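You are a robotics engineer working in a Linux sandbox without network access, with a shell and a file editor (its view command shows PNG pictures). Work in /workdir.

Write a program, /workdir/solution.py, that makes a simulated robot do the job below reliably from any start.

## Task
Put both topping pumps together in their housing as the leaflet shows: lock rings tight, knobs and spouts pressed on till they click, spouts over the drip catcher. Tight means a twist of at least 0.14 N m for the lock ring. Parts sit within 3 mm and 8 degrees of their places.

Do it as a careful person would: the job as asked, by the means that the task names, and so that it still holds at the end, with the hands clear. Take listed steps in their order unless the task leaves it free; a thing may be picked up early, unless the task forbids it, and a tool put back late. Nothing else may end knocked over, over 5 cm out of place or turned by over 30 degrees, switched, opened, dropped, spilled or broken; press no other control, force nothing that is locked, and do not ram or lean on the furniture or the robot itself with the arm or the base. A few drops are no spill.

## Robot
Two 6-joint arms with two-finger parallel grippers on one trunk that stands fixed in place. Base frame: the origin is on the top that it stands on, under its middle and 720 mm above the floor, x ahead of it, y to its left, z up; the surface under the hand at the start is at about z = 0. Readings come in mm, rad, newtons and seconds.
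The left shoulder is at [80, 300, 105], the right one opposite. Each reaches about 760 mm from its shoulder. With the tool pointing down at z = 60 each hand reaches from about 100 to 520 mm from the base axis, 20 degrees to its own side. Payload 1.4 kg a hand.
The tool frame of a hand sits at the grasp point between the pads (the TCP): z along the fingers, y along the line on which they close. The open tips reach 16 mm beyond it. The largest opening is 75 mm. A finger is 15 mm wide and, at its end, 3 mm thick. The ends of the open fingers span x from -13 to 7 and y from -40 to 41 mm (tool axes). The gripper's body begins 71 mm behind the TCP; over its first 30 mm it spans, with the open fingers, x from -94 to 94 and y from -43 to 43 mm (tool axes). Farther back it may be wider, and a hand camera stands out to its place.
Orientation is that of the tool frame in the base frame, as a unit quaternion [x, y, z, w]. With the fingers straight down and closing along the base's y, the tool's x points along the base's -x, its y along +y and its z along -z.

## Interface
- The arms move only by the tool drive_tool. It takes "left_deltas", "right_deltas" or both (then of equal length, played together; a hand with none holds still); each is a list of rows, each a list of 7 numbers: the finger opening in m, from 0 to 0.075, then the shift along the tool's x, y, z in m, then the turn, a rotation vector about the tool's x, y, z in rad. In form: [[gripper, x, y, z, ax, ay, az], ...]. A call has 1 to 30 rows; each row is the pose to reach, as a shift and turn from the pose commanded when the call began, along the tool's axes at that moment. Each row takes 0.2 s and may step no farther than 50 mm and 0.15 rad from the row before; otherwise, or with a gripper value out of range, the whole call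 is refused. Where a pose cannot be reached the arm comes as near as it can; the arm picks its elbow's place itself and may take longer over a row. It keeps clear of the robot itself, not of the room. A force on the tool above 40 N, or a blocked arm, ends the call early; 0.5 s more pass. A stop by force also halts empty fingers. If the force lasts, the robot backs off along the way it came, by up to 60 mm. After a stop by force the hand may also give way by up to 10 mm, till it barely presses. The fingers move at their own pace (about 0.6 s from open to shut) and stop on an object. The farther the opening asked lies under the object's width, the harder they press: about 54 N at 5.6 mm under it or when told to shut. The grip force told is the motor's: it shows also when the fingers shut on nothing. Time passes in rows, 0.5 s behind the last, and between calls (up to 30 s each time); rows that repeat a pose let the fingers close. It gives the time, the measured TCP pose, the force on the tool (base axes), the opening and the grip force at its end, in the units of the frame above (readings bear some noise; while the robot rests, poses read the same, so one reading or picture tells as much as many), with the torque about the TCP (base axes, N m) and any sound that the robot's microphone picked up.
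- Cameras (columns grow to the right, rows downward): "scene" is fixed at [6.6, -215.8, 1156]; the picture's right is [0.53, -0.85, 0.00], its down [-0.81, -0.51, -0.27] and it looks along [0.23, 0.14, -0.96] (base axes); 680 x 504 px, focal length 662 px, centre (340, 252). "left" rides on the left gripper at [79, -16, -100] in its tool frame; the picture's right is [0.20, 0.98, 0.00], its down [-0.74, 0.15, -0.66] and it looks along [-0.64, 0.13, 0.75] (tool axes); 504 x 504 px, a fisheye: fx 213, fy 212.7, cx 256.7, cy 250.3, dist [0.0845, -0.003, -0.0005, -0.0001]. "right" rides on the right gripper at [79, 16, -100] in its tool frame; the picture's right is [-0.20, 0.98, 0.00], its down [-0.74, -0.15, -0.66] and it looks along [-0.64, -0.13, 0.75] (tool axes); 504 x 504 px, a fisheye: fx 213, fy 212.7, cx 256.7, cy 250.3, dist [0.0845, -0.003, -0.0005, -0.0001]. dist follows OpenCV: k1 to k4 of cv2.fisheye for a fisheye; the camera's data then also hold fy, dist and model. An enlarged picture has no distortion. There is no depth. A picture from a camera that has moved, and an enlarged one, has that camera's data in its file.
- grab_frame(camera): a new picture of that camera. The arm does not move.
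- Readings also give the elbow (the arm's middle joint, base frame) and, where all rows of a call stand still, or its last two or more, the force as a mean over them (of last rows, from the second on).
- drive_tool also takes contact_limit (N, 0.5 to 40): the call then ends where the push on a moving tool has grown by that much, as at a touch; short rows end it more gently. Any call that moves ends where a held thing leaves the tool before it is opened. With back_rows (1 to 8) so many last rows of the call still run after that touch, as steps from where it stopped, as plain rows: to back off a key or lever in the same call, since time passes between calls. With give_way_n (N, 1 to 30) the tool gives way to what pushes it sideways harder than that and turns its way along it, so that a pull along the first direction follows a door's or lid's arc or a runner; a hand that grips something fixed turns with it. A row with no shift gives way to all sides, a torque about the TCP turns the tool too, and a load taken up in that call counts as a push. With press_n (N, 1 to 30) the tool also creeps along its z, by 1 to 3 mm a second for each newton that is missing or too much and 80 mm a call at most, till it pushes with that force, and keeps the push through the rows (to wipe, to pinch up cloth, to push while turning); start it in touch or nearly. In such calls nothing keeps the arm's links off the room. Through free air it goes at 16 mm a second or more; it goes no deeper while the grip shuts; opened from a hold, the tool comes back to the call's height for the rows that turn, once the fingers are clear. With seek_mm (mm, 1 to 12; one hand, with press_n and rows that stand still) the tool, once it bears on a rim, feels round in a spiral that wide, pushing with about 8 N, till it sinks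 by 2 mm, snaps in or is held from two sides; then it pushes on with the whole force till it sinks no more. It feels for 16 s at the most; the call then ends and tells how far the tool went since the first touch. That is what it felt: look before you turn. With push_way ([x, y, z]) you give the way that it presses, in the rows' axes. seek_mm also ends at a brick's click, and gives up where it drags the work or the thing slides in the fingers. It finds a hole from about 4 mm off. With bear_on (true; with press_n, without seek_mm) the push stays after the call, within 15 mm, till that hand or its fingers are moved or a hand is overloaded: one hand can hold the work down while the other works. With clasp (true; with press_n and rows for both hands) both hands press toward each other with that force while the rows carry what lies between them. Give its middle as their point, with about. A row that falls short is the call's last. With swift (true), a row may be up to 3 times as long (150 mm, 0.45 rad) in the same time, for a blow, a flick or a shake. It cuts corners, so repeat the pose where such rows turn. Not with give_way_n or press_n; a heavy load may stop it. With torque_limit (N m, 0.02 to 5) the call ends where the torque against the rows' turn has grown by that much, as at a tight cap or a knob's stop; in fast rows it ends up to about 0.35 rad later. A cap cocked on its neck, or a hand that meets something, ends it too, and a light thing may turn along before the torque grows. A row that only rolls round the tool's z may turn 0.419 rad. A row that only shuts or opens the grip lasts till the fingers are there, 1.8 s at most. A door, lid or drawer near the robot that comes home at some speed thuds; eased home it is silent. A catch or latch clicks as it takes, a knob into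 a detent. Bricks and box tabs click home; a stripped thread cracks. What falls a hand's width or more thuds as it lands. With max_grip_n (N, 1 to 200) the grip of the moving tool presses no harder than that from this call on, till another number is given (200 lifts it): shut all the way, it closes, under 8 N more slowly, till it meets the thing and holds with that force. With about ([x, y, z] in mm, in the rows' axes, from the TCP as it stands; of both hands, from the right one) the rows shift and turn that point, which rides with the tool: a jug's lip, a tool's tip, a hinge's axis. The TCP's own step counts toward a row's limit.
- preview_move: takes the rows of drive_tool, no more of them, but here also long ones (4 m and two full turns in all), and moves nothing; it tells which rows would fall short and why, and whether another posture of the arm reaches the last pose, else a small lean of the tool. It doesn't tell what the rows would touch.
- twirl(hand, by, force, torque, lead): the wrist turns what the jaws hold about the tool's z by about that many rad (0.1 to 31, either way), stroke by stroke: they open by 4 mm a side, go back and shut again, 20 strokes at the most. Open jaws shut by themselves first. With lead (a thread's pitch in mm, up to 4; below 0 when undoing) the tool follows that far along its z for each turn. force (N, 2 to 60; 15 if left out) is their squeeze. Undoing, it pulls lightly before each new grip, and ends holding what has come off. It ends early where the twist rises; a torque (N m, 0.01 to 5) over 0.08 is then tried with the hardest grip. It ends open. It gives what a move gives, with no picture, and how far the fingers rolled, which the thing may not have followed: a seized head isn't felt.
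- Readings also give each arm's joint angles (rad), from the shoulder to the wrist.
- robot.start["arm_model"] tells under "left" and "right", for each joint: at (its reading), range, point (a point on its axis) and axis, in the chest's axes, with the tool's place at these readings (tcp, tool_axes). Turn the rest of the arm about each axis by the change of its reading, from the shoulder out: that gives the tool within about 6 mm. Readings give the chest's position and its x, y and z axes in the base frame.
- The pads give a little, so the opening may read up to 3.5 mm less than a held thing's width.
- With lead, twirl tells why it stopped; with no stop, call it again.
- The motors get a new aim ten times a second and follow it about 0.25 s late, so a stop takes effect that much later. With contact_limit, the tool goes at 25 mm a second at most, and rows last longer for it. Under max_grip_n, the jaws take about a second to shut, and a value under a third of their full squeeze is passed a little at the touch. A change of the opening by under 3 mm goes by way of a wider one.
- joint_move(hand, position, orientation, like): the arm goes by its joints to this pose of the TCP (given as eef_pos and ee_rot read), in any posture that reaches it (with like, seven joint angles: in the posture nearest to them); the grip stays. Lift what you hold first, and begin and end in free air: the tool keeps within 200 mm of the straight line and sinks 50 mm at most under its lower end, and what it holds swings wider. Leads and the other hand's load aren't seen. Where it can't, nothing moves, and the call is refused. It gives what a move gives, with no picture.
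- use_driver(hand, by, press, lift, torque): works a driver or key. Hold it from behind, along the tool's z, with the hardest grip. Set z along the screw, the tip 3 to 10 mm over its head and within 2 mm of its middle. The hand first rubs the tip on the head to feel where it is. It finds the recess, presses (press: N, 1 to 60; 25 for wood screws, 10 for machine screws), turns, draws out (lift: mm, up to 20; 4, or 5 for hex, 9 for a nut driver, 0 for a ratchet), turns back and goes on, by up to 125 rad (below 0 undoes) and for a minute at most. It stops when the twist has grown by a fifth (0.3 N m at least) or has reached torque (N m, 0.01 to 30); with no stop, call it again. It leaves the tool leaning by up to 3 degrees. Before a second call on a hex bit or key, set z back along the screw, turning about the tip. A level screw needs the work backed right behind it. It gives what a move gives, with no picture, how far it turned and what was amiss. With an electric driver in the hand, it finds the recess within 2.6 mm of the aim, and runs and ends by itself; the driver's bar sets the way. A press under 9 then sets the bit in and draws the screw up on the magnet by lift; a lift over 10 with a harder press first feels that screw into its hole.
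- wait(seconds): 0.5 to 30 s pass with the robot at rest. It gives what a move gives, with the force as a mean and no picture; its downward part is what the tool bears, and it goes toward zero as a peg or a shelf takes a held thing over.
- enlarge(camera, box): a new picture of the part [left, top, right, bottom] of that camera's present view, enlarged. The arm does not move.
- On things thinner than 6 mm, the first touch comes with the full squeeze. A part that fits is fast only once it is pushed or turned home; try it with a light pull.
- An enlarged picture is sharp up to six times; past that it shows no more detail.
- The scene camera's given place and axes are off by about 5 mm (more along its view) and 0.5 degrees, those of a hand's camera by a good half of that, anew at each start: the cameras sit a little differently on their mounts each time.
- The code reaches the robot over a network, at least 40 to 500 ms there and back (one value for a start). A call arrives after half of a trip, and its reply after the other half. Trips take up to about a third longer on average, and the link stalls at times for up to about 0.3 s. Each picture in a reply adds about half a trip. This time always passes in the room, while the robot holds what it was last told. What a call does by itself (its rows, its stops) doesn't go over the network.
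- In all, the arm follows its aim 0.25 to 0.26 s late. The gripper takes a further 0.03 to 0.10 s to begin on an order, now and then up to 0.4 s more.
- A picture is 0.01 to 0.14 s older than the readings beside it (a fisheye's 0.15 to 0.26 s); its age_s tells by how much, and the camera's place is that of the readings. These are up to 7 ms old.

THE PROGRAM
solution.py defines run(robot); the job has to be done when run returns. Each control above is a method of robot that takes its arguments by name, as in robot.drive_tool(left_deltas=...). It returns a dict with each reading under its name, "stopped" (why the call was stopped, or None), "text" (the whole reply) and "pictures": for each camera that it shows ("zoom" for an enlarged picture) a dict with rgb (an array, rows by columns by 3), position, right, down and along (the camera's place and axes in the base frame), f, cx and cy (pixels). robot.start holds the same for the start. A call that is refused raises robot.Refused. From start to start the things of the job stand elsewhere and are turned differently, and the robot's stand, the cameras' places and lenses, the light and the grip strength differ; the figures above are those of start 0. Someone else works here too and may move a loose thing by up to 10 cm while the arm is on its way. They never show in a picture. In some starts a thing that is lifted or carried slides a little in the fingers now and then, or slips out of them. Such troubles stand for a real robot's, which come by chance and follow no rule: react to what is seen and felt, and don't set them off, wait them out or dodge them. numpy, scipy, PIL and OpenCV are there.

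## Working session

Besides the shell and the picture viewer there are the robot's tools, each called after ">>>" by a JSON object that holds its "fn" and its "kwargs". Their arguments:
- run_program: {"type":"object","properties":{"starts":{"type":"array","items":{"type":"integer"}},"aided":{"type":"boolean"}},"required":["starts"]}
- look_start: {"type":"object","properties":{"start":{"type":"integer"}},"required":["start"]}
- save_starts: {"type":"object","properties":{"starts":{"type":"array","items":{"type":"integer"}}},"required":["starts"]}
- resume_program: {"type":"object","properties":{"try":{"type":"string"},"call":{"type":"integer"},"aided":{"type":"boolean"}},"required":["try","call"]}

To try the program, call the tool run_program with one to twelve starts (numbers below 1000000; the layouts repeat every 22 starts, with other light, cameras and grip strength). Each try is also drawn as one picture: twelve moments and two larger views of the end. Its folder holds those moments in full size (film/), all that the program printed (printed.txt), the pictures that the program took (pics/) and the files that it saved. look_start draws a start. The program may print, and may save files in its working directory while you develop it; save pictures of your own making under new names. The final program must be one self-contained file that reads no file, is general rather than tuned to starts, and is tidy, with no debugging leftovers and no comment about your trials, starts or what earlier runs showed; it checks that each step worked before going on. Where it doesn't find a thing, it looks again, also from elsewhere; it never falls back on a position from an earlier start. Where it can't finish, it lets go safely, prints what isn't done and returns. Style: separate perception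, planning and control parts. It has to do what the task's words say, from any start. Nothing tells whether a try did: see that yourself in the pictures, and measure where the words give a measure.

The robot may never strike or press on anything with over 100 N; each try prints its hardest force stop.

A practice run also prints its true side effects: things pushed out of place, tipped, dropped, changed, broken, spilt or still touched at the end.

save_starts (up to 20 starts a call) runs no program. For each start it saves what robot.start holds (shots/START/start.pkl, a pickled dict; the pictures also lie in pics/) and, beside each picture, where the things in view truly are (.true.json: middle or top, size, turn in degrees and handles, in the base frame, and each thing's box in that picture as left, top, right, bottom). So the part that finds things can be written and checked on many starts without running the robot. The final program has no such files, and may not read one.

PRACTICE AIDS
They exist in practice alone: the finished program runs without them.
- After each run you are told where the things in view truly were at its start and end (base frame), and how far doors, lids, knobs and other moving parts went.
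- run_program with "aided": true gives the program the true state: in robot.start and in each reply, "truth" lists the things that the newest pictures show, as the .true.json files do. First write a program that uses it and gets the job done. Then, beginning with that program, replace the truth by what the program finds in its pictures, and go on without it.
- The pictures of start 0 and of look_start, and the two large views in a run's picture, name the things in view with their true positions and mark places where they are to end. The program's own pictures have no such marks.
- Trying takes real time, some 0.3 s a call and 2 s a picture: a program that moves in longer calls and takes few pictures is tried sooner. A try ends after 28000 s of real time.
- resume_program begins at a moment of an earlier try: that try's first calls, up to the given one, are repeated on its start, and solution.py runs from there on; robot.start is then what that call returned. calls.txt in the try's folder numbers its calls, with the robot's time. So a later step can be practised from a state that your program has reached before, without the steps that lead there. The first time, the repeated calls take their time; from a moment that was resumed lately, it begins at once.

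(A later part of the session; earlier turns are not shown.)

```bash
cd /workdir && sed -n 1,420p src/4_task.py
```

```text
# ======================================================================================================
# TASK
# ======================================================================================================

ASIDE = [-1.5, 0.0, 1.0, 1.45, 0.0, 0.0]
SURVEY = [[-0.07, -0.01, 1.77, 1.16, -0.61, 1.78], [-1.15, -0.2, 1.86, 1.09, -0.43, 1.75],
          [-1.64, -0.44, 2.12, 1.41, -0.74, 1.26], [-1.6, -0.41, 1.96, 1.47, -0.25, 1.79],
          [0.75, -0.43, 1.84, 1.46, 0.02, 1.52], [0.36, 0.4, 1.13, 1.32, 0.33, -1.24],
          [0.82, -0.19, 1.81, 1.36, 0.46, -1.55], [-0.2, 0.09, 1.71, 1.18, 0.52, -1.74],
          [-1.03, -0.46, 1.92, 1.47, 0.22, -1.47]]
ASIDES = (0j, 0j, 1.8 + 0j, -0.9 + 1.6j, -0.9 - 1.6j, -3 + 0j, 1.5 + 2.6j, 1.5 - 2.6j)
CAUGHT = 4.5      # a part that stays this far over its aim has caught on something
HEADROOM = 20.0   # a small part arrives this much higher, as it may have sunk in the fingers on the way


class Handler:
    """Looking, taking and letting go."""

    def __init__(self, robot):
        self.rig = Rig(robot)
        self.world = World({hand: self.rig.mount(hand) for hand in HANDS})
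        self.random = np.random.default_rng(1)

    @property
    def held(self):
        return next((thing for thing in self.world.things if thing.hand), None)

    def load(self, hand):
        return self.held if self.held and self.held.hand == hand else None

    def weight(self, hand):
        return HANDLING[self.held.kind].weight if self.load(hand) else 0.0

    def tool(self, hand):
        return self.world.cameras[hand].links(self.rig.joints(hand))[-1]

    def space(self, hand):
        return Space(self.world, hand, [self.rig.joints(OTHER[hand])])

    def joints_for(self, hand, tools):
        joints = self.world.cameras[hand].solve(tools)
        if (joint_room(hand, joints) < -0.02).any():
            raise Setback("the place is out of reach")
        return joints

    # ---- Moving

    def travel(self, hand, goal):
        """Goes to a posture round all that is in the way. Tells whether there was a way."""
        start, load = self.rig.joints(hand), self.load(hand)
        if abs(goal - start).max() < 0.02:
            return True
        space, opening = self.space(hand), load.width if load else self.rig.opening[hand]
        path = space.path(start, goal, opening, load, self.random)
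        if path is None:
            return False
        path = divided(path, 12)
        speeds = np.interp(space.clearance(path[1:], opening, load), [4, 15, space.FAR], [60, 100, 200 if load else 240])
        try:
            self.rig.move({hand: path[1:]}, speeds, self.weight(hand))
        except Setback:
            if not self.rig.slipped:
                self.turn_back(hand, path)
            raise
        return True

    def turn_back(self, hand, path):
        """Goes a little way back along a path on which something stopped the hand, and looks what is there."""
        spot, behind = self.tool(hand)[:3, 3], path[:max(1, self.progress(hand, path))][::-1]
        near = norm(tool_pose(hand, behind)[:, :3, 3] - spot, axis=1) < 50
        if load := self.load(hand):
            load.failed_grasps += (inv(load.in_hand),)
        self.rig.move({hand: behind[:1 + np.cumprod(near).sum()]}, 60, self.weight(hand))
        self.look(hand, spot)

    def progress(self, hand, joints):
        """Which of these postures the hand has."""
        return norm(joints - self.rig.joints(hand), axis=1).argmin()

    def travel_to(self, hand, tool):
        """Travels to a tool pose, sending the other arm aside if it is in the way."""
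        goal, other = self.joints_for(hand, tool), OTHER[hand]
        apart = least_gap(self.space(hand).balls(goal, FULL_OPENING, self.load(hand)),
                          self.space(other).balls(self.rig.joints(other), FULL_OPENING))
        if (apart > 20 or self.load(other)) and self.travel(hand, goal):
            return
        if not (self.travel(other, mirrored(other, ASIDE)) and self.travel(hand, goal)):
            if load := self.load(hand):
                load.failed_grasps += (inv(load.in_hand),)
            raise Setback("there is no clear way")

    def reach(self, hand, *tools, speed=80, free=True):
        """Goes through tool poses in straight lines."""
        line = [self.tool(hand)]
        for tool in tools:
            line += list(nudged(line[-1], np.outer(np.arange(1, 9) / 8, step_between(line[-1], tool))))
        self.rig.move({hand: self.joints_for(hand, np.array(line[1:]))}, speed, self.weight(hand), free)

    def back_off(self, hand, lifting=True):
        """Leaves along the fingers, or lifts a held part, as far as the arm can."""
        tool, ways = self.tool(hand), np.linspace(0, STAND_OFF, 9)
        tools = shift(z=ways) @ tool if lifting and self.load(hand) else tool @ shift(z=-ways)
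        joints = self.world.cameras[hand].solve(tools)
        joints = joints[:1 + np.cumprod(joint_room(hand, joints[1:]) > 0).sum()]
        gaps = self.space(hand).clearance(joints, self.rig.width(hand), self.load(hand))
        gaps = gaps[np.cumprod(gaps > min(0, gaps[0]) - 2) > 0]
        if farthest := np.argmax(gaps.clip(None, 12) + 0.1 * np.arange(len(gaps))):
            self.reach(hand, tools[farthest])

    # ---- Looking

    def view(self, camera, box=None):
        picture = self.rig.picture(camera, box)
        if camera == "scene":
            return self.world.add_view(camera, picture)
        opening = None if self.rig.opening[camera] < 15 else self.rig.width(camera)
        return self.world.add_view(camera, picture, self.rig.joints(camera), opening)

    def close_up(self, camera, point):
        """A list with an enlarged view of a point, if the camera has it in sight."""
        if camera == "scene":
            pose = camera_pose(self.rig.robot.start["pictures"][camera])
        else:
            pose = self.tool(camera) @ self.world.cameras[camera].mount
        box = self.rig.box_around(camera, carry(inv(pose), point[None])[0], 270)
        return [self.view(camera, box)] if box else []

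    def look(self, hand, point=None, closely=False):
        """Takes the hand's view and, of a point, enlarged views with the other cameras, and updates the world."""
        self.world.remember(keep=5)
        cameras = [] if point is None else ["scene", OTHER[hand], hand][:2 + closely]
        views = [view for camera in cameras for view in self.close_up(camera, point)] + [self.view(hand)]
        self.world.adjust()
        if part := self.held:
            tool = self.tool(part.hand)
            guesses = [(tool @ grip, gripped(tool, grip)) for grip in slips(tool, part.in_hand)]
            part.evidence = self.world.follow(part, views, guesses).sum()
            part.in_hand = inv(tool) @ part.pose
        if self.world.revise(views):
            self.world.adjust()
        return views

    def scan(self):
        """The scene camera's view of the table, in enlarged tiles."""
        picture = self.rig.robot.start["pictures"]["scene"]
        table = np.mgrid[-40:621:60, -800:641:60, 0:101:100].reshape(3, -1).T
        pixels = pixels_of(picture, carry(inv(camera_pose(picture)), table))
        size = np.array(picture["rgb"].shape[1::-1])
        corners = [size * (x, y) for x in (0, 0.32, 0.64) for y in (0, 0.32, 0.64)]
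        return [self.view("scene", np.r_[corner, corner + 0.36 * size].astype(int).tolist()) for corner in corners
                if (abs(pixels - corner - 0.18 * size) < 0.16 * size).all(1).any()]

    def survey(self):
        """Finds the things and calibrates the arms, from postures above everything on the table."""
        world, rig = self.world, self.rig
        rig.move({hand: [np.r_[rig.joints(hand)[0], 0.1, 1.1, 1.45, 0, rig.joints(hand)[5]], mirrored(hand, ASIDE)]
                  for hand in HANDS}, 200)
        world.discover(self.scan())
        world.adjust()
        for posture in SURVEY:
            rig.move({hand: [mirrored(hand, posture)] for hand in HANDS}, 220)
            for hand in HANDS:
                self.view(hand)
            world.adjust()
            world.discover(world.views, [kind for kind, shape in SHAPES.items() if shape.flat])
        for _ in range(2):
            for view in world.views:
                world.register(view)
            world.adjust(4)
            for thing in list(world.things):
                world.forget(thing)
            world.discover(world.views)
            world.adjust(4)

    def inspect(self, point):
        """Looks at a point with a free hand, from a new side."""
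        postures, free = {hand: self.rig.joints(hand) for hand in HANDS}, [hand for hand in HANDS if not self.load(hand)]
        for hand, goal in plan_looks(self.world, postures, free, point, self.random):
            if self.travel(hand, goal):
                return self.look(hand, point, closely=True)
        return []

    def search(self, kind, hints):
        """Looks for a missing thing: where there are hints first, then all over the table. Tells whether it was found."""
        grid = np.mgrid[80:541:230, -690:571:210, 10:11].reshape(3, -1).T
        points, known = [*hints, *hints, None, *self.random.permutation(grid), None], len(self.world.all(kind))
        while points and len(self.world.all(kind)) == known:
            point = points.pop(0)
            if self.scan() if point is None else self.inspect(point):
                self.world.discover([view for view in self.world.views if view.number >= self.world.last_loss])
                fresh = [spot for spot in self.world.hints(kind) if all(norm(spot - hint) > 70 for hint in hints)]
                hints, points = hints + fresh[:1], fresh[:1] * 2 + points
        return len(self.world.all(kind)) > known

    def post_watcher(self, hand, tools, point, anew=False):
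        """Sets the other hand where it sees a point and leaves room for this one's tool poses."""
        other = OTHER[hand]
        postures = [self.rig.joints(hand), *self.joints_for(hand, np.array(tools))]
        choices = plan_watch(self.world, other, self.rig.joints(other), postures, point, self.random, anew)
        any(self.travel(other, goal) for goal in [*choices, mirrored(other, ASIDE)])

    # ---- Taking and letting go

    def approach(self, move):
        """Brings the open fingers round a part, by sight."""
        part, hand, planned = move.part, move.hand, move.take
        part.failed_takes += (planned,)   # until it has worked
        self.rig.opening[hand] = Space(self.world, hand).roomiest_opening(planned, move.grasp["width"])
        self.travel_to(hand, planned @ shift(z=-STAND_OFF))
        unseen = all(support_for(part, self.look(hand, point, closely=True)) < 0.4 for point in (None, part.middle))
        if unseen and not (part.fitted or part.hand):
            if all(support_for(part, self.inspect(part.middle)) < 0.4 for _ in range(2)):
                self.world.forget(part)
                self.search(part.kind, [part.middle])
            raise Setback(f"the {part.kind} wasn't seen where it had been")
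        for nearness in (2, 4, 5):
            if not close_to(move.take, planned, 7, 0.15):
                part.failed_takes = part.failed_takes[:-1]
                raise Setback(f"the {part.kind} doesn't lie as planned")
            self.reach(hand, move.take @ shift(z=0.8 * (inv(move.take) @ self.tool(hand))[Z, 3]), move.take)
            if not close_to(self.tool(hand), move.take, 6, 0.1):
                break
            self.look(hand)
            if close_to(self.tool(hand), move.take, nearness, 0.025 * nearness):
                return
        self.back_off(hand)
        self.disturbed(part, hand)
        raise Setback(f"the fingers didn't get round the {part.kind}")

    def disturbed(self, part, hand):
        """Looks anew for a part that the fingers may have pushed."""
        self.world.remember()
        self.world.loosen(part, spread=part.belief and ADRIFT)
        self.look(hand, part.middle)

    def take(self, move):
        part, hand, width = move.part, move.hand, move.grasp["width"]
        self.approach(move)
        self.world.remember()
        opening = self.rig.opening[hand]
        if not max(0.4, width - 5) < self.rig.grip(hand, HANDLING[part.kind].squeeze) < width + 5.5:
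            self.rig.open(hand, opening)
            self.back_off(hand)
            self.disturbed(part, hand)
            raise Setback(f"the fingers missed the {part.kind}")
        if giver := part.hand:
            self.rig.open(giver, opening_for(self.rig.width(giver) + 8))
        self.world.loosen(part)
        part.failed_takes = ()
        amiss = to_step(inv(self.tool(hand)) @ move.take) * [1, 0, 1, 0, 1, 0]   # the pads set the rest right
        part.hand, part.in_hand, part.width = hand, to_pose(amiss) @ inv(move.grasp["pose"]), self.rig.width(hand)
        if giver:
            self.reach(giver, self.tool(giver) @ shift(z=-STAND_OFF))
        elif part.lift:
            x, y, z = way_out(part)
            self.reach(hand, *shift(x, y, [0, z]) @ self.tool(hand))
            part.lift = LIFT

    def let_go(self, part):
        hand = part.hand
        self.world.remember()
        self.rig.relax(hand)
        part.pose, part.hand = self.tool(hand) @ part.in_hand, None
        self.rig.open(hand, Space(self.world, hand).roomiest_opening(self.tool(hand), part.width + 1))
        self.world.loosen(part)

    def look_at_load(self, move):
        """Looks at the held part over its place. A slender one must be seen, from another side if need be."""
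        part, hand = move.part, move.hand
        for attempt in range(3):
            if attempt:
                self.post_watcher(hand, [move.give, self.tool(hand)], move.place.mouth, anew=True)
            self.look(hand, move.place.mouth, closely=part.shape.radius < 60)
            if part.evidence > 0.3 or not (HANDLING[part.kind].slender and move.place.base):
                return
        part.failed_grasps += 2 * (inv(part.in_hand),)
        self.back_off(hand)
        raise Setback(f"the {part.kind} isn't seen in the fingers")

    def align(self, move, height):
        """Brings the held part, by sight, right over its place."""
        part, hand = move.part, move.hand
        for _ in range(4):
            self.look_at_load(move)
            if not close_to(inv(part.in_hand), move.grasp["pose"], 6, 0.15):
                raise Setback(f"the {part.kind} slid in the fingers")
            wanted = shift(z=height) @ move.give
            if close_to(part.pose, wanted @ part.in_hand, 3.5, 0.05):
                return
            if not close_to(self.tool(hand), wanted, 25 + HEADROOM / 2, 0.3):
                raise Setback("the place has moved")
            self.reach(hand, wanted)

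    def height(self, move):
        """How far the held part is over its place."""
        return self.tool(move.hand)[Z, 3] - move.give[Z, 3]

    def lower(self, move, height, depth, aside=0j, feel=False):
        """Lowers the held part between two heights over its place. Gives how far it fell short."""
        hand, gate = move.hand, max(depth, height - 20)
        self.align(move, height)
        self.reach(hand, *shift(aside.real, aside.imag, [height, gate]) @ move.give, speed=25, free=False)
        if feel and self.height(move) > gate + CAUGHT:
            self.rig.seek(hand, -self.tool(hand)[Z, :3])
            aside = complex(*(self.tool(hand) - move.give)[:2, 3])
        if gate > depth and self.height(move) < gate + CAUGHT:
            self.reach(hand, shift(aside.real, aside.imag, depth) @ move.give, speed=50, free=False)
        return self.height(move) - depth

    def withdraw(self, move, height):
        self.reach(move.hand, shift(z=height - self.height(move)) @ self.tool(move.hand))

    def insert(self, move, height, depth, feel_from=len(ASIDES)):
        """Lowers the held part into or onto something. Where it catches, it is tried a little aside and watched
        from elsewhere, and from a given attempt on it feels round for the hole."""
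        for attempt, aside in enumerate(ASIDES):
            if self.lower(move, height, depth, aside, feel=attempt >= feel_from) < CAUGHT or self.rig.heard("snap"):
                return
            self.withdraw(move, height)
            if attempt % 3 == 2:
                self.post_watcher(move.hand, [move.give, self.tool(move.hand)], move.place.mouth, anew=True)
        move.part.failed_grasps += (inv(move.part.in_hand),)
        raise Setback("it didn't go in")

    def set_down(self, move):
        self.travel_to(move.hand, shift(z=move.place.rise) @ move.give)
        if move.place.base:
            self.insert(move, move.place.rise, -1.5, feel_from=0)
        elif self.lower(move, move.place.rise, -1.5) > 16:
            self.back_off(move.hand)
            move.part.stopovers = ()
            raise Setback("something is in the way")
        self.let_go(move.part)
        self.back_off(move.hand)
        self.look(move.hand, move.part.middle)

    def hand_over(self, move):
        self.travel_to(move.hand, move.give)
        self.look(move.hand, move.place.pose[:3, 3])
        self.take(replace(move, hand=OTHER[move.hand], grasp=move.place.next_grasp, start_turn=np.eye(4)))


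@dataclass
class Step:
    """One step of the leaflet."""
    kind: str
    base: str            # the kind of thing that the part goes into or onto
    seat: tuple          # its place there; x is mirrored for the left pump
    stops: tuple         # heights above that place at which it is lined up
    drop: float = 0.0    # the height at which it is let go
    sides: tuple = (-1, 1)
    clicks: bool = False
    feel_from: int = len(ASIDES)   # the first attempt that feels round; a long part would swivel in the fingers
    play: float = 5.0    # how far aside of its place it may be seen


STEPS = [
    Step("jar", "housing", (51.7, 33, 12), (80,)),
    BODIES := Step("body", "jar", (0, 16, 14), (98, 18), feel_from=1),
    Step("ball", "body", (0, 0, 2), (126,), drop=120),
    Step("spring", "body", (0, 0, 8), (116,), drop=84, feel_from=5),
    Step("plunger", "body", (0, 0, 78), (46,), feel_from=4, play=14),
    Step("ring", "body", (0, 0, 108), (63, 14), play=10),
    Step("brown knob", "plunger", (0, 0, 74), (18,), sides=(-1,), clicks=True, feel_from=2),
    Step("red knob", "plunger", (0, 0, 74), (18,), sides=(1,), clicks=True, feel_from=2),
    SPOUTS := Step("spout", "body", (0, -54.3, 91.4), (19,), clicks=True, feel_from=0),
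    Step("catcher", "housing", (0, -67.8, 9), (18,), sides=(0,)),
]
# The parts that go into the housing with a corner leading: that corner, and its way in legs.
# Each point: how far it is beyond its place along x, y and z, and how steeply the part dips toward it along x and y.
LEAD_INS = {
    "jar": ((0, 55), [[(-6, -6, 77, 0, 0.13), (-6, -6, 63, 0, 0.13)], [(-6, 5, 62, 0, 0.13), (-6, 5, 59, 0, 0)],
                      [(-3, 2, 45, 0, 0), (4, 0, 36, 0, 0), (4, 0, 13, 0, 0)], [(0, 0, -1.5, 0, 0)]]),
    "catcher": ((90, 26), [[(-6, -5.5, 16, 0.04, 0.14), (-6, -5.5, 1, 0.04, 0.14)],
                           [(8, 7, 1, 0.04, 0.14), (7, 6, 0, 0.04, 0), (6, 4, -1, 0, -0.02), (0, 0, -1.5, 0, 0)]]),
}
THREAD = 4 * PI   # a ring turns this far till it is tight
TWIST = 0.2       # N m: it is tight when it withstands this twice in a row, each time with a fresh grip


class Assembly(Handler):
    """The leaflet's steps."""
    PATIENCE = 14   # setbacks for each part; for all together five times as many

    def __init__(self, robot):
        super().__init__(robot)
        self.fitted = {}   # (kind, side) -> the part
        self.setbacks = 0
        self.done = set()  # (kind, side) of those that are also tight, clicked home and turned right

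    def open_sides(self, step):
        return [side for side in step.sides if (step.kind, side) not in self.fitted]

    def place(self, step, side):
        base = self.fitted.get((step.base, side)) or self.world.all(step.base)[0]
        x, y, z = step.seat
        return Place(shift(side * x, y, z + step.drop), step.stops[0] - step.drop, base)

    def assemble(self):
        self.survey()
        for kind, hints in [(kind, self.world.hints(kind)) for kind in self.world.missing()]:
            if kind in self.world.missing():
                self.search(kind, hints)
        for count, step in enumerate(STEPS + [SPOUTS], 1):   # the catcher passes the spouts, so they are checked again
            while any(map(self.open_sides, STEPS[:count])):
                self.persist(step.kind, self.make_move)
            for side in step.sides:
                if finish := {"ring": self.tighten, "spout": self.point_spout}.get(step.kind):
                    self.persist(step.kind, finish, step, side)
                self.done.add((step.kind, side))

    def persist(self, kind, action, *subject):
        """Repeats an action, with ever less berth, until it tells that it is through."""
        spent, upset = 0, False
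        while spent < (self.PATIENCE if self.setbacks < 5 * self.PATIENCE or kind == "hands" else 0):
            try:
                if upset:
                    self.recover()
```

```bash
cd /workdir && sed -n 420,700p src/4_task.py
```

```text
                    self.recover()
                if action(*subject, daring=min(spent // 2, 3)):
                    return
                spent, upset = spent + 0.5, False
            except Setback as setback:
                print(f"{kind}: {setback}")
                spent, upset, self.setbacks = spent + 1, True, self.setbacks + 1
        raise Setback(f"too many setbacks with the {kind}")

    def make_move(self, daring):
        """Brings a part of the first open step to its place, or nearer to it. Tells whether it is there."""
        step = next(filter(self.open_sides, STEPS))
        if self.held and self.held.kind != step.kind:
            self.put_aside(daring)
        for kind in (step.base, step.kind):
            if not [thing for thing in self.world.all(kind) if kind == step.base or not thing.fitted]:
                if not self.search(kind, self.world.hints(kind)):
                    raise Setback(f"the {kind} wasn't found")
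        parts = [self.held] if self.held else [part for part in self.world.all(step.kind) if not part.fitted]
        places = {self.place(step, side): side for side in self.open_sides(step)}
        move = plan_move(self.world, parts, list(places), self.random)
        if not move:
            self.inspect(parts[self.random.integers(len(parts))].middle)
            raise Setback("no grasp was found")
        taking = [] if self.held else [move.take @ shift(z=-STAND_OFF), move.take]
        self.post_watcher(move.hand, [*taking, move.give, shift(z=move.place.rise) @ move.give], move.place.mouth)
        if not self.held:
            self.take(move)
        if move.place in places:
            self.put_in(step, move, places[move.place])
        elif move.place.next_grasp is None:
            self.set_down(move)
        else:
            self.hand_over(move)
        return move.place in places

    def put_in(self, step, move, side):
        part, hand = move.part, move.hand
        arrivals = shift(z=move.place.rise + np.array([0, HEADROOM * (part.shape.radius < 60)])) @ move.give
        costs = Space(self.world, hand).rate([arrivals], np.full(2, part.width))
        self.travel_to(hand, arrivals[np.argmin(costs - [0, 0.8])])
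        try:
            {"jar": self.slip_in, "catcher": self.slip_in, "ring": self.thread_on}.get(step.kind, self.push_in)(step, move)
        except Setback:
            self.check_seat(BODIES, side, self.look(hand, move.place.mouth))
            raise
        self.let_go(part)
        part.fitted, part.lift = True, 0.0 if step.clicks or step.kind == "ring" else move.place.rise
        self.fitted[step.kind, side] = part
        self.world.forget(part)
        self.reckon_fitted()
        self.back_off(hand)
        views = self.look(hand, move.place.mouth)
        for checked in {step.kind: step, BODIES.kind: BODIES}.values():
            self.check_seat(checked, side, views)

    def reckon_fitted(self):
        """All that is in the housing may have shifted a little; what has just gone in is expected at its seat."""
        self.world.loosen(self.world.all("housing")[0])
        for step in STEPS:
            for side in set(step.sides) - set(self.open_sides(step)):
                part, seat = self.fitted[step.kind, side], self.seat(step, side)
                if part not in self.world.things:
                    part.pose = seat
                    self.world.admit(part)
                elif step.kind in ("jar", "body"):
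                    part.pose = rigid((levelling(part.pose[:3, Z]) @ part.pose)[:3, :3], [*part.pose[:2, 3], seat[Z, 3]])
                self.world.loosen(part, spread=SEATED)

    def push_in(self, step, move):
        stops = [stop - step.drop for stop in step.stops]
        for height, depth in zip(stops, stops[1:] + [0 if step.drop or step.clicks else -1.5]):
            self.insert(move, height, depth, step.feel_from)
        if step.clicks:
            self.press_home(move)

    def slip_in(self, step, move):
        """Lowers a part with one corner leading, and lets the housing's walls guide it."""
        hand, place, space = move.hand, move.place, Space(self.world, move.hand)
        corner, legs = LEAD_INS[step.kind]
        corners = [(x, y) for x in (-1, 1) for y in (-1, 1) if x * place.offset[X, 3] >= 0]

        def tools(leg, signs):
            x, y, z, dip_x, dip_y = (np.array(leg) * [*signs, 1, *signs]).T
            pivot = place.pose @ shift(*np.multiply(corner, signs))
            return pivot @ shift(x, y, z) @ turn(X, -dip_y) @ turn(Y, dip_x) @ inv(pivot) @ move.give

        def ease(signs):
            joints = space.model.solve(tools(legs[0] + legs[1], signs))
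            room = joint_room(hand, joints).min()
            return min(room, (space.clearances(joints, move.part.width) + np.c_[[8, 3]]).min() / 150) if room > 0 else room

        for signs in sorted(corners, key=ease, reverse=True)[:2] * 2:
            self.align(move, place.rise)
            if ease(signs) < 0:
                continue
            for leg in legs:
                way = tools(leg, signs)
                self.reach(hand, *way, speed=30, free=False)
                if self.tool(hand)[Z, 3] > way[-1, Z, 3] + CAUGHT + (place.rise - leg[-1][Z]) / 40:
                    break
            else:
                return
            self.withdraw(move, place.rise)
        move.part.failed_grasps += (inv(move.part.in_hand),)
        raise Setback("it didn't go in")

    def thread_on(self, step, move):
        """Brings a ring over the rod and onto the neck. Once there it takes the thread and must not rise again."""
        plunger = min(self.world.all("plunger"), key=lambda thing: norm(thing.middle - move.place.mouth))
        self.insert(replace(move, place=Place(shift(z=66), base=plunger)), 26, -19, feel_from=2)
        self.lower(move, step.stops[1], -1.5, feel=True)

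    def press_home(self, move):
        """Presses the held part down, ever harder while it is seen to be in line, till it clicks."""
        part, hand = move.part, move.hand
        for force in (5, 9, 14, 20, None):
            if self.rig.heard("snap", "click"):
                return
            if force != 5:
                self.look(hand, move.place.mouth)
            in_line = shift(z=self.height(move)) @ move.give
            if not close_to(self.tool(hand) @ part.in_hand, in_line @ part.in_hand, 6, 0.2):
                break
            if not force:
                self.let_go(part)   # it stays where it is, for a new grip
                self.world.loosen(part, spread=ADRIFT)
                part.lift = move.place.rise
            elif self.rig.push(hand, self.joints_for(hand, in_line), force) and not self.rig.heard("snap", "click"):
                break
        part.failed_grasps += (inv(part.in_hand),)
        self.rig.relax(hand)
        self.back_off(hand)
        raise Setback("it didn't click")

    def seat(self, step, side):
        return shift(z=-step.drop) @ self.place(step, side).pose

    def check_seat(self, step, side, views):
        """Looks whether a part sits where it should. If it is twice seen elsewhere, it counts as loose again."""
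        if not (part := self.fitted.get((step.kind, side))):
            return
        for needed in (1.0, 2.0):
            pose = self.world.astray(part, self.seat(step, side), step.play, views, needed)
            if pose is None:
                return
            if needed < 2:
                views = views + self.inspect(pose[:3, 3])
        nearby = norm((pose - self.seat(step, side))[:3, 3]) < 12 + 0.9 * part.shape.radius and lean(pose) < 0.5
        if part.lift or not nearby:
            del self.fitted[step.kind, side]
            part.fitted, part.lift = False, part.lift if nearby else LIFT
            self.world.loosen(part, pose, nearby and ADRIFT)
            for (kind, its_side), rider in self.fitted.items():
                if step is BODIES and its_side == side and kind != "jar":
                    self.world.forget(rider)
            raise Setback(f"the {part.kind} doesn't sit in its place")

    def point_spout(self, step, side, daring):
        """Looks where a spout points, and swivels it if that isn't straight over the tray."""
        spout, place = self.fitted["spout", side], replace(self.place(step, side), rise=0.0)
        self.world.remember()
        self.world.loosen(spout, spread=SWIVELLING)
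        views = []
        while len(views) < 12 and (new_views := self.inspect(spout.middle)):
            views += new_views
            guesses = [(spout.pose @ turn(Z, yaw), near_to(place.pose, SWIVELLING)) for yaw in (0, 0.5, -0.5, 1, -1)]
            if self.world.follow(spout, views, guesses)[-2:].sum() > 1.2:   # the marks at the nozzle
                break
        else:
            raise Setback("the spout wasn't seen well")
        if abs(step_between(spout.pose, place.pose)[3 + Z]) < 0.075 + 0.015 * daring:
            return True
        if not (move := plan_touch_up(self.world, spout, place, daring)):
            raise Setback("no grasp was found")
        self.post_watcher(move.hand, [move.take, move.give], spout.middle)
        self.take(move)
        try:
            self.reach(move.hand, move.give, speed=25, free=False)
        finally:
            self.let_go(spout)
            self.world.loosen(spout, spread=SWIVELLING)
        self.back_off(move.hand)
        return False

    def tighten(self, _, side, daring):
        """Screws a ring on, stroke by stroke, till a fresh grip can't turn it any more."""
        ring = self.fitted["ring", side]
        if not (stroke := plan_stroke(self.world, ring, daring)):
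            raise Setback("there is no room to turn it")
        hand, arc, entry = stroke
        self.post_watcher(hand, ring.pose @ arc[::4], ring.middle)
        self.rig.opening[hand] = opening_for(RING_WIDTH)
        self.travel_to(hand, ring.pose @ arc[entry] @ shift(z=-STAND_OFF))
        self.look(hand)
        halfway = shift(z=105 + (self.fitted["body", side].pose - ring.pose)[Z, 3]) @ ring.pose
        self.reach(hand, halfway @ arc[entry])
        joints, proofs, resisted = self.joints_for(hand, halfway @ arc), 0, ring.screwed > 0
        self.world.remember()
        self.world.loosen(ring, halfway, SCREWED)
        for _ in range(24):
            spinning = ring.screwed > 1.4 * THREAD   # then it lies on the neck without having taken the thread
            turned, resisted = self.stroke(hand, joints, TWIST, short=resisted, feel=spinning)
            ring.screwed = ring.screwed * (resisted or not spinning) + turned
            proofs = proofs + 1 if resisted and turned < 0.5 else 0
            if proofs == 2:
                if ring.screwed > 0.7 * THREAD:
                    break
                ring.screwed, proofs = max(0, ring.screwed - self.stroke(hand, joints[::-1], 1.0)[0]), 0   # cocked
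        self.swing(hand, joints, entry)
        self.back_off(hand)
        if proofs < 2:
            raise Setback("it didn't get tight")
        return True

    def swing(self, hand, joints, goal):
        """Takes the open hand along an arc of postures to one of them."""
        now = self.progress(hand, joints)
        self.rig.move({hand: joints[np.linspace(now, goal, abs(now - goal) + 1).round().astype(int)]}, 240)

    def stroke(self, hand, joints, twist, short=False, feel=False):
        """Turns a ring along an arc of postures. Gives how far it went, and whether the twist stopped it.

        A short stroke ends before fingers that slip on a tight ring could roll off it."""
        self.swing(hand, joints, 0)
        way, stopped = joints[:6] if short else joints, "the fingers missed it"
        if abs(self.rig.grip(hand, 200) - RING_WIDTH) < 6:
            if feel:
                self.rig.seek(hand, -self.tool(hand)[Z, :3])
            stopped = self.rig.follow({hand: way + joint_give(hand, way, -3 * UP)}, 180, rest=1, torque_limit=twist)
        self.rig.relax(hand)
        self.rig.open(hand, opening_for(RING_WIDTH))
        if stopped and "torque" not in stopped:
            raise Setback(stopped)
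        return self.progress(hand, joints) * ARC_STEP, bool(stopped)

    def recover(self):
        """Gets the hands clear after a setback."""
        for hand in HANDS:
            for lifting in (True, False):
                self.check_load()
                if Space(self.world, hand).clearance(self.rig.joints(hand)[None], self.rig.width(hand))[0] < 8:
                    with suppress(Setback):
                        self.back_off(hand, lifting)
        self.check_load()

    def check_load(self):
        """Looks for the held part if it has slipped out of the fingers."""
        part = self.held
        if part and (self.rig.slipped or self.rig.width(part.hand) < 0.4 * part.width):
            hand, part.hand, self.rig.slipped = part.hand, None, False
            self.world.forget(part)
            self.rig.open(hand, opening_for(part.width))
            self.back_off(hand)
            self.search(part.kind, [self.tool(hand)[:3, 3] * [1, 1, 0.1]])

    def put_aside(self, daring):
        if not (move := plan_set_down(self.world, self.held, self.random, 2 * daring, as_held=daring > 1)):
            raise Setback("there is no room to set it down")
        self.set_down(move)

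    def clear_hands(self, daring):
        """Sets down what is held and takes both hands away."""
        if self.held:
            self.put_aside(daring)
        return all([self.travel(hand, mirrored(hand, ASIDE)) for hand in HANDS * 2][2:])


def run(robot):
    job = Assembly(robot)
    for stage in (job.assemble, lambda: job.persist("hands", job.clear_hands)):
        try:
            job.recover()
            stage()
        except Setback as setback:
            print(f"Stopped: {setback}.")
    undone = [("left ", "", "right ")[side + 1] + step.kind for step in STEPS for side in step.sides
              if (step.kind, side) not in job.done]
    print("Not done: " + ", ".join(undone) if undone else "Both pumps are put together.")
```

```bash
cd /workdir && cat src/3_control.py; cat t_tmp.py; cat harness.py
```

```text
# ======================================================================================================
# CONTROL
# ======================================================================================================

class Setback(Exception):
    """A step didn't go as planned; it can be planned anew."""


class Rig:
    """The calls to the robot, in joint angles as they are read."""

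    def __init__(self, robot):
        self.robot, self.reading = robot, robot.start
        self.aim = {hand: self.joints(hand) for hand in HANDS}   # what the motors were last told
        self.lag = {hand: np.zeros(6) for hand in HANDS}         # how far a loaded arm stays behind that
        self.opening = dict.fromkeys(HANDS, FULL_OPENING)
        self.sounds, self.slipped = [], False                    # since the last grip

    def joints(self, hand):
        return mirrored(hand, np.delete(self.reading[f"{hand}_joint angles"], 2) - [0, 0, 0, 0, PI / 2, 0])

    def width(self, hand):
        return self.reading[f"{hand}_width"]

    def force(self, hand):
        return np.array(self.reading.get(f"{hand}_mean force", self.reading[f"{hand}_ft_force"]))

    def heard(self, *sounds):
        return any(sound in heard for heard in self.sounds for sound in sounds)

    def mount(self, hand):
        return inv(tool_pose(hand, self.joints(hand))) @ camera_pose(self.robot.start["pictures"][hand])

    def picture(self, camera, box=None):
        reply = self.robot.enlarge(camera=camera, box=box) if box else self.robot.grab_frame(camera=camera)
        return reply["pictures"]["zoom" if box else camera]

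    def box_around(self, camera, point, size):
        """The part of a camera's view that shows so many mm around a point in its axes, or None."""
        picture = self.robot.start["pictures"][camera]
        if not in_picture(picture, point, 8):
            return None
        for half in range(126, 41, -2):
            centre = pixels_of(picture, point).clip(half, np.array(picture["rgb"].shape[1::-1]) - half)
            rays = rays_of(picture, centre + half * np.array([(-1, -1), (-1, 1), (1, -1), (1, 1)]))
            if np.ptp(rays[:, :2] / rays[:, 2:], axis=0).max() * point[Z] < size:
                break
        return np.r_[centre - half, centre + half].astype(int).tolist()

    def drive(self, rows, **options):
        """Takes the hands through rows of joint angles. Gives why they were stopped, or None."""
        for at in range(0, len(next(iter(rows.values()))), 30):
            for hand, joints in rows.items():
                steps = to_step(inv(tool_pose(hand, self.aim[hand])) @ tool_pose(hand, joints[at:at + 30]))
                openings = np.full(len(steps), self.opening[hand])
                options[f"{hand}_deltas"] = np.c_[openings / 1000, steps[:, :3] / 1000, steps[:, 3:]].tolist()
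            try:
                self.reading = self.robot.drive_tool(**options)
            except self.robot.Refused as refusal:
                raise Setback(f"a move was refused: {refusal}") from refusal
            stopped = self.reading["stopped"]
            self.sounds.append(str(self.reading.get("heard")))
            self.slipped |= "left the tool" in str(stopped)
            for hand, joints in rows.items():
                goal, short = joints[at:at + 30][-1], f"{hand} hand out of reach" in self.reading["text"]
                if short and not close_to(*tool_pose(hand, np.array([goal, self.joints(hand)])), 7, 0.06):
                    stopped = stopped or "the arm fell short"
                self.aim[hand] = self.joints(hand) if stopped else goal
            if stopped:
                return stopped
        return None

    def follow(self, paths, speed, rest=0, **options):
        """Drives along paths of joint angles at so many mm a second on each leg, then rests for some rows."""
        timed = {}
        for hand, path in paths.items():
            fine = divided(np.vstack([self.aim[hand], path]), 10)
            tools = tool_pose(hand, fine)
            steps = to_step(inv(tools[:-1]) @ tools[1:])
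            lengths = np.maximum(norm(steps[:, :3], axis=1), 340 * norm(steps[:, 3:], axis=1))
            timed[hand] = fine, np.r_[0, np.cumsum(lengths.reshape(-1, 10) / np.reshape(speed, (-1, 1)) + 1e-9)]
        count = int(max(times[-1] for _, times in timed.values()) / 0.2) + 2
        share = np.r_[np.arange(0.5, count - 1), count - 1, [count - 1] * rest] / (count - 1)
        return self.drive({hand: np.array([np.interp(share * times[-1], times, angles) for angles in fine.T]).T
                           for hand, (fine, times) in timed.items()}, **options)

    def move(self, paths, speed, weight=0.0, free=True):
        """Moves along paths, making up for a load's weight. Unless free, the hand may end in touch."""
        lift = {hand: joint_give(hand, np.array(path), weight * UP) for hand, path in paths.items()}
        stopped = self.follow({hand: path + lift[hand] + self.lag[hand] for hand, path in paths.items()}, speed, rest=1)
        if stopped:
            raise Setback(stopped)
        for hand in paths if free else ():
            behind = self.aim[hand] - lift[hand][-1] - self.joints(hand)
            if weight:
                self.lag[hand] += 0.7 * (behind.clip(-0.06, 0.06) - self.lag[hand])
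            else:
                self.aim[hand] = self.aim[hand] - 0.7 * behind

    def push(self, hand, joints, force, speed=40, **options):
        """Aims so that the hand, standing at these joint angles, presses straight down with this force."""
        return self.follow({hand: joints + joint_give(hand, joints, -force * UP)}, speed, rest=2, **options)

    def seek(self, hand, down):
        """Feels round for a hole under the held part; down is given in the tool's axes."""
        if not self.drive({hand: self.aim[hand][None]}, press_n=5, seek_mm=5, push_way=down.tolist()):
            self.aim[hand] = self.joints(hand)
            self.push(hand, self.aim[hand], 6, speed=6, contact_limit=0.5)   # only a stop tells where the aim is
        self.lag[hand] = np.zeros(6)

    def grip(self, hand, squeeze):
        self.opening[hand], self.slipped, self.sounds = 0.0, False, []
        self.drive({hand: self.aim[hand][None]}, max_grip_n=squeeze)
        return self.width(hand)

    def relax(self, hand):
        """Stops pressing, so that the hand won't spring when it lets go."""
        self.lag[hand] = np.zeros(6)
        self.follow({hand: self.joints(hand)}, 80)

    def open(self, hand, opening):
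        """Opens the fingers, but only as far as they go without pressing on anything."""
        self.opening[hand], self.lag[hand] = float(opening), np.zeros(6)
        self.drive({hand: self.aim[hand][None]})
        if self.width(hand) < opening - 5:
            self.opening[hand] = max(self.width(hand) - 3.5, 0.0)
            self.drive({hand: self.aim[hand][None]})
from rl import *
import sol,harness,time
from sol import *
np.set_printoptions(suppress=True,precision=1,linewidth=200)
job=harness.load('runs/024_start171/ck995.pkl');w=job.world;part=w.all('catcher')[0];place=job.place(STEPS[-1],0)
print([(t.kind,t.pose[:3,3]) for t in w.things if t.kind in('leaflet','housing','spout')])
G=grasps_for('catcher');names=['stand','footR','footL','shR','shL']+[t.kind for t in w.things if t is not part]
for h in HANDS:
    sp=Space(w,h,without=[part]);T=(place.pose@alike('catcher')@G['pose'][:,None]).reshape(-1,4,4);W=G['width'].repeat(2);q=sp.model.solve(T);ok=np.flatnonzero(joint_room(h,q)>0.02)
    c=np.array(sp.clearances(q[ok],opening_for(W[ok])));o=np.argsort(-(c+[[5],[0]]).min(0))[:7]
    for i in o:
        k=ok[i];b=sp.balls(q[k],opening_for(W[k]))[:-2];b=b[b[:,3]>=5];d=[(solid_distance(carry(tb,b[:,:3]),s)-b[:,3]) for tb,s in sp.bodies];m=np.argsort([x.min() for x in d])[:3]
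        print(h,G['pose'][k//2][:3,3],W[k],'z',T[k][:3,2],'x',T[k][:3,0],'room',round(joint_room(h,q[k]),2),c[:,i],[(names[j],round(d[j].min()),int(b[d[j].argmin(),3])) for j in m])
"dev harness: logs, checkpoints. cfg.json: until (kind or 'survey'), resume (checkpoint path), extra (module with go(job,W))"
import sys,os,time,pickle,json,traceback,io,shutil,numpy as np
import sol
from sol import *
np.set_printoptions(suppress=True,linewidth=200,precision=1)
NAME={'housing':'pump housing','catcher':'drip catcher','jar':'pump jar','body':'pump body','ball':'valve ball','spring':'return spring','plunger':'plunger','ring':'lock ring','brown knob':'pump knob','red knob':'pump knob','spout':'spout'}
LOG=None;DEPTH=0;W=None;JOB=None
def log(*a): print(f'{W.n:4d} {W.t:6.1f}'+' '*DEPTH,*a,file=LOG,flush=True)
def slim(r):
    r=dict(r);r['pictures']={k:dict(p,rgb=cv2.imencode('.png',np.asarray(p['rgb']))[1].tobytes()) for k,p in r.get('pictures',{}).items()};return r
class Wrap:
    def __init__(s,robot,start=None,n=0):
        s._r=robot;s.Refused=robot.Refused;s.start=start or robot.start;s.n=n;s.t=0;s.f=open('calls.pkl','wb');s.truth=robot.start.get('truth') or []
        pickle.dump((n,'start',{},s.start),s.f)
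    def __getattr__(s,name):
        def call(**kw):
            try: r=getattr(s._r,name)(**kw)
            except s.Refused as e: log('REFUSED',name,e);raise
            s.n+=1;s.t=r.get('time_s',s.t);pickle.dump((s.n,name,kw,slim(r)),s.f);s.f.flush()
            s.truth=r.get('truth') or []
            if name not in('grab_frame','enlarge'):
                for h in HANDS:
                    if h+'_deltas' in kw or kw.get('hand')==h:
                        o={k:v for k,v in kw.items() if 'deltas' not in k}
                        snd=[l for l in r['text'].split('\n') if not l.startswith(('left_','right_','left joints allow','right joints allow','time_s','chest','truth')) and l.strip()]
                        log('.',h[0],len(kw.get(h+'_deltas',[])),o or '',np.array(r[h+'_eef_pos']),'F',np.array(r.get(h+'_mean force',r[h+'_ft_force'])),'T',r[h+'_ft_torque'],'w',r[h+'_width'],r['stopped'] or '',' | '.join(snd)[:300])
            return r
        return call
def true_of(t):
    c=[u for u in W.truth if u['name']==NAME.get(t.kind)]
    if c:
        u=min(c,key=lambda u:norm(u['centre']-t.middle))
        if norm(u['centre']-t.middle)<60: return u
def gauge(world):
    "planar motion that takes truth into the world frame"
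    P=[(t.middle,np.array(u['centre'])) for t in world.things if not t.hand and t.kind!='spout' for u in [true_of(t)] if u]
    if len(P)<3: return np.eye(4)
    a,b=map(np.array,zip(*P));w=np.ones(len(a))
    for k in range(8):
        ma,mb=w@a/w.sum(),w@b/w.sum();A,B=a-ma,b-mb
        G=shift(*ma[:2])@turn(Z,np.arctan2(w@(B[:,0]*A[:,1]-B[:,1]*A[:,0]),w@(A*B)[:,:2].sum(1)))@shift(*-mb[:2])
        w=1/(1+(norm(carry(G,b)-a,axis=1)/2)**2)
    return G
def errors(world,least=0):
    G=gauge(world);out=[]
    for t in world.things:
        u=true_of(t)
        if u:
            e=t.middle-carry(G,np.array([u['centre']]))[0];d=np.degrees(lean(t.pose))
            if t.hand or norm(e)>least: out.append(f"{'*'*bool(t.hand)}{t.kind} {e} {d:.0f}/{u['tilt']}")
        elif not least or t.hand: out.append(f"{t.kind} @{t.middle.round()} {np.degrees(lean(t.pose)):.0f}")
    return '; '.join(out)
def show(a):
    if isinstance(a,Move): return f"<{a.part.kind} {a.hand} from {a.part.middle.round()} to {a.place.pose[:3,3].round()} w{a.grasp['width']} g{a.grasp['pose'][:3,3]} gz{a.grasp['pose'][:3,2]} tilt {180-np.degrees(lean(a.take)):.0f}/{180-np.degrees(lean(a.give)):.0f}>"
    if isinstance(a,(Thing,Step)): return a.kind
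    if isinstance(a,np.ndarray): return str(a[:3,3] if a.shape==(4,4) else a) if a.size<17 else '..'
    return str(a) if isinstance(a,(str,int,float,bool,np.number,np.bool_)) else '_'
class Saver(pickle.Pickler):
    def persistent_id(s,o):
        if isinstance(o,Wrap): return 'robot'
        if isinstance(o,Detector): return 'det'
        if isinstance(o,np.ndarray) and o.dtype==np.uint8 and o.ndim==3: return o.shape
class Loader(pickle.Unpickler):
    def persistent_load(s,k): return W if k=='robot' else Detector() if k=='det' else np.broadcast_to(np.uint8(0),k)
def load(path): Assembly.setbacks=0;return Loader(open(path,'rb')).load()
def checkpoint(job): Saver(open(f'ck{W.n}.pkl','wb')).dump(job)
def trace(cls,name,before=None,after=None):
    f=getattr(cls,name,None)
    if not f: return
    def g(self,*a,**k):
        global DEPTH
        if before: before(self)
        log(name,*map(show,a));DEPTH+=1;t0=time.process_time()
        try: r=f(self,*a,**k)
        except Setback as e:
            if not getattr(e,'told',0): log('SETBACK',e);e.told=1
            raise
        finally: DEPTH-=1
        if after: after(self,r)
        if isinstance(r,(bool,np.bool_,float,str)) and r is not True: log('->',name,r)
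        return r
    setattr(cls,name,g)
def dump_view(world,v):
    pickle.dump(dict(call=v.call,cam=v.camera,pose=v.pose,n=sum(len(i) for i,j in v.matches.values()),opening=v.width,tools=v.tools,mount=world.cameras[v.camera].mount if v.camera!='scene' else None,
        things=[(t.kind,t.pose if t in world.things and t.since<=v.number and not t.hand else p,h,f) for t,p,h,f in v.snap]+[(t.kind,t.pose,None,t.fitted) for t in world.things if t.since<=v.number and all(t is not s[0] for s in v.snap)]),VF);VF.flush()
def instrument():
    for n in 'travel back_off inspect search post_watcher take let_go align set_down put_in insert check_seat recover clear_hands press_home stroke lower approach slip_in hand_over'.split()+CFG.get('trace',[]): trace(Assembly,n)
    def snap(s,views):
        for v in views: v.snap=[(t,t.pose,t.hand,t.fitted) for t in s.world.things]
        log('seen',[f'{v.camera[0]}{sum(len(i) for i,j in v.matches.values())}' for v in views],errors(s.world,3),f'ev {s.held.evidence:.1f}' if s.held else '')
    trace(Assembly,'look',after=snap)
    def done(s,r):
        if 'leaflet' in s.world.missing() and CFG.get('hack'):
            m=np.mean([t.middle for t in s.world.things if 'board' in t.kind],0);t=Thing('leaflet',shift(m[0]+260,m[1])@turn(Z,-PI/2),s.world.count);s.world.things.append(t);s.world.memory=s.world.memory.extended([t])
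        log('survey',to_step(gauge(s.world))*[1,1,1,1e3,1e3,1e3],errors(s.world),'MISSING',s.world.missing());checkpoint(s)
        if CFG.get('until')=='survey': raise Stop
    trace(Assembly,'survey',after=done)
    trace(Assembly,'make_move',before=checkpoint);trace(Assembly,'tighten',before=checkpoint);trace(Assembly,'point_spout',before=checkpoint)
    for n in CFG.get('ck',[]): trace(Assembly,n,before=checkpoint)
    f=Assembly.persist
    def persist(s,kind,*a):
        if kind==CFG.get('until'): raise Stop
        try: return f(s,kind,*a)
        except Setback:
            if not CFG.get('skip') or kind=='hands': raise
            log('SETBACK GIVEUP',kind);print('GIVEUP',kind)
            if len(a)>1: return
            st=next(filter(s.open_sides,STEPS));gone=s.open_sides(st);dead={st.kind}
            for x in STEPS:
                if x.base in dead or x.kind=='ring' and 'plunger' in dead: dead.add(x.kind)
                if x.kind in dead: x.sides=tuple(y for y in x.sides if y not in gone)
    Assembly.persist=persist
    if 'steps' in CFG: STEPS[:]=[replace(s,sides=tuple(x for x in s.sides if x in CFG.get('sides',(-1,0,1)))) for s in STEPS if s.kind in CFG['steps']]
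    av=World.add_view
    def add_view(w,*a,**k):
        v=av(w,*a,**k);v.call=W.n;v.snap=[(t,t.pose,t.hand,t.fitted) for t in w.things if w.count>40];v.tools={h:(JOB.rig.joints(h),JOB.rig.width(h)) for h in HANDS};v.width=None if v.camera=='scene' else JOB.rig.width(v.camera);return v
    World.add_view=add_view
    rm=World.remember
    def remember(w,keep=0):
        for v in w.views[:len(w.views)-keep]*(len(w.views)>keep): dump_view(w,v)
        rm(w,keep)
    World.remember=remember
    pm=sol.plan_move
    def plan(*a,**k):
        t0=time.process_time();m=pm(*a,**k);log('plan',show(m),f'{time.process_time()-t0:.1f}s');return m
    sol.plan_move=plan
class Stop(Exception): pass
def run(robot):
    global LOG,W,CFG,VF,JOB
    CFG=json.load(open('/workdir/cfg.json'));LOG=open('log.txt','w');VF=open('views.pkl','wb');instrument()
    if CFG.get('resume'):
        p='/workdir/runs/'+CFG['resume'];W=Wrap(robot,pickle.load(open(os.path.dirname(p)+'/calls.pkl','rb'))[3],int(p.split('/ck')[1][:-4]));JOB=job=load(p);job.rig.reading={**job.rig.reading,**robot.start};Assembly.survey=lambda s:None
    else: W=Wrap(robot);JOB=job=Assembly(W)
    Detector.QUARTER_TURNS=CFG.get('turns',(0,1,2,3))
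    if 'patience' in CFG: Assembly.PATIENCE=CFG['patience']
    try:
        if CFG.get('extra'): __import__(CFG['extra']).go(job,W,log)
        else: job.assemble()
    except Stop: pass
    except Exception: traceback.print_exc(file=LOG);print(traceback.format_exc().splitlines()[-1])
    try:
        if CFG.get('until')!='survey': job.recover();job.persist('hands',job.clear_hands)
    except Exception: traceback.print_exc(file=LOG)
    job.world.remember();log('END cpu',time.process_time(),len(job.fitted));print('done',len(job.done),'fitted',len(job.fitted),'missing',job.world.missing())
```

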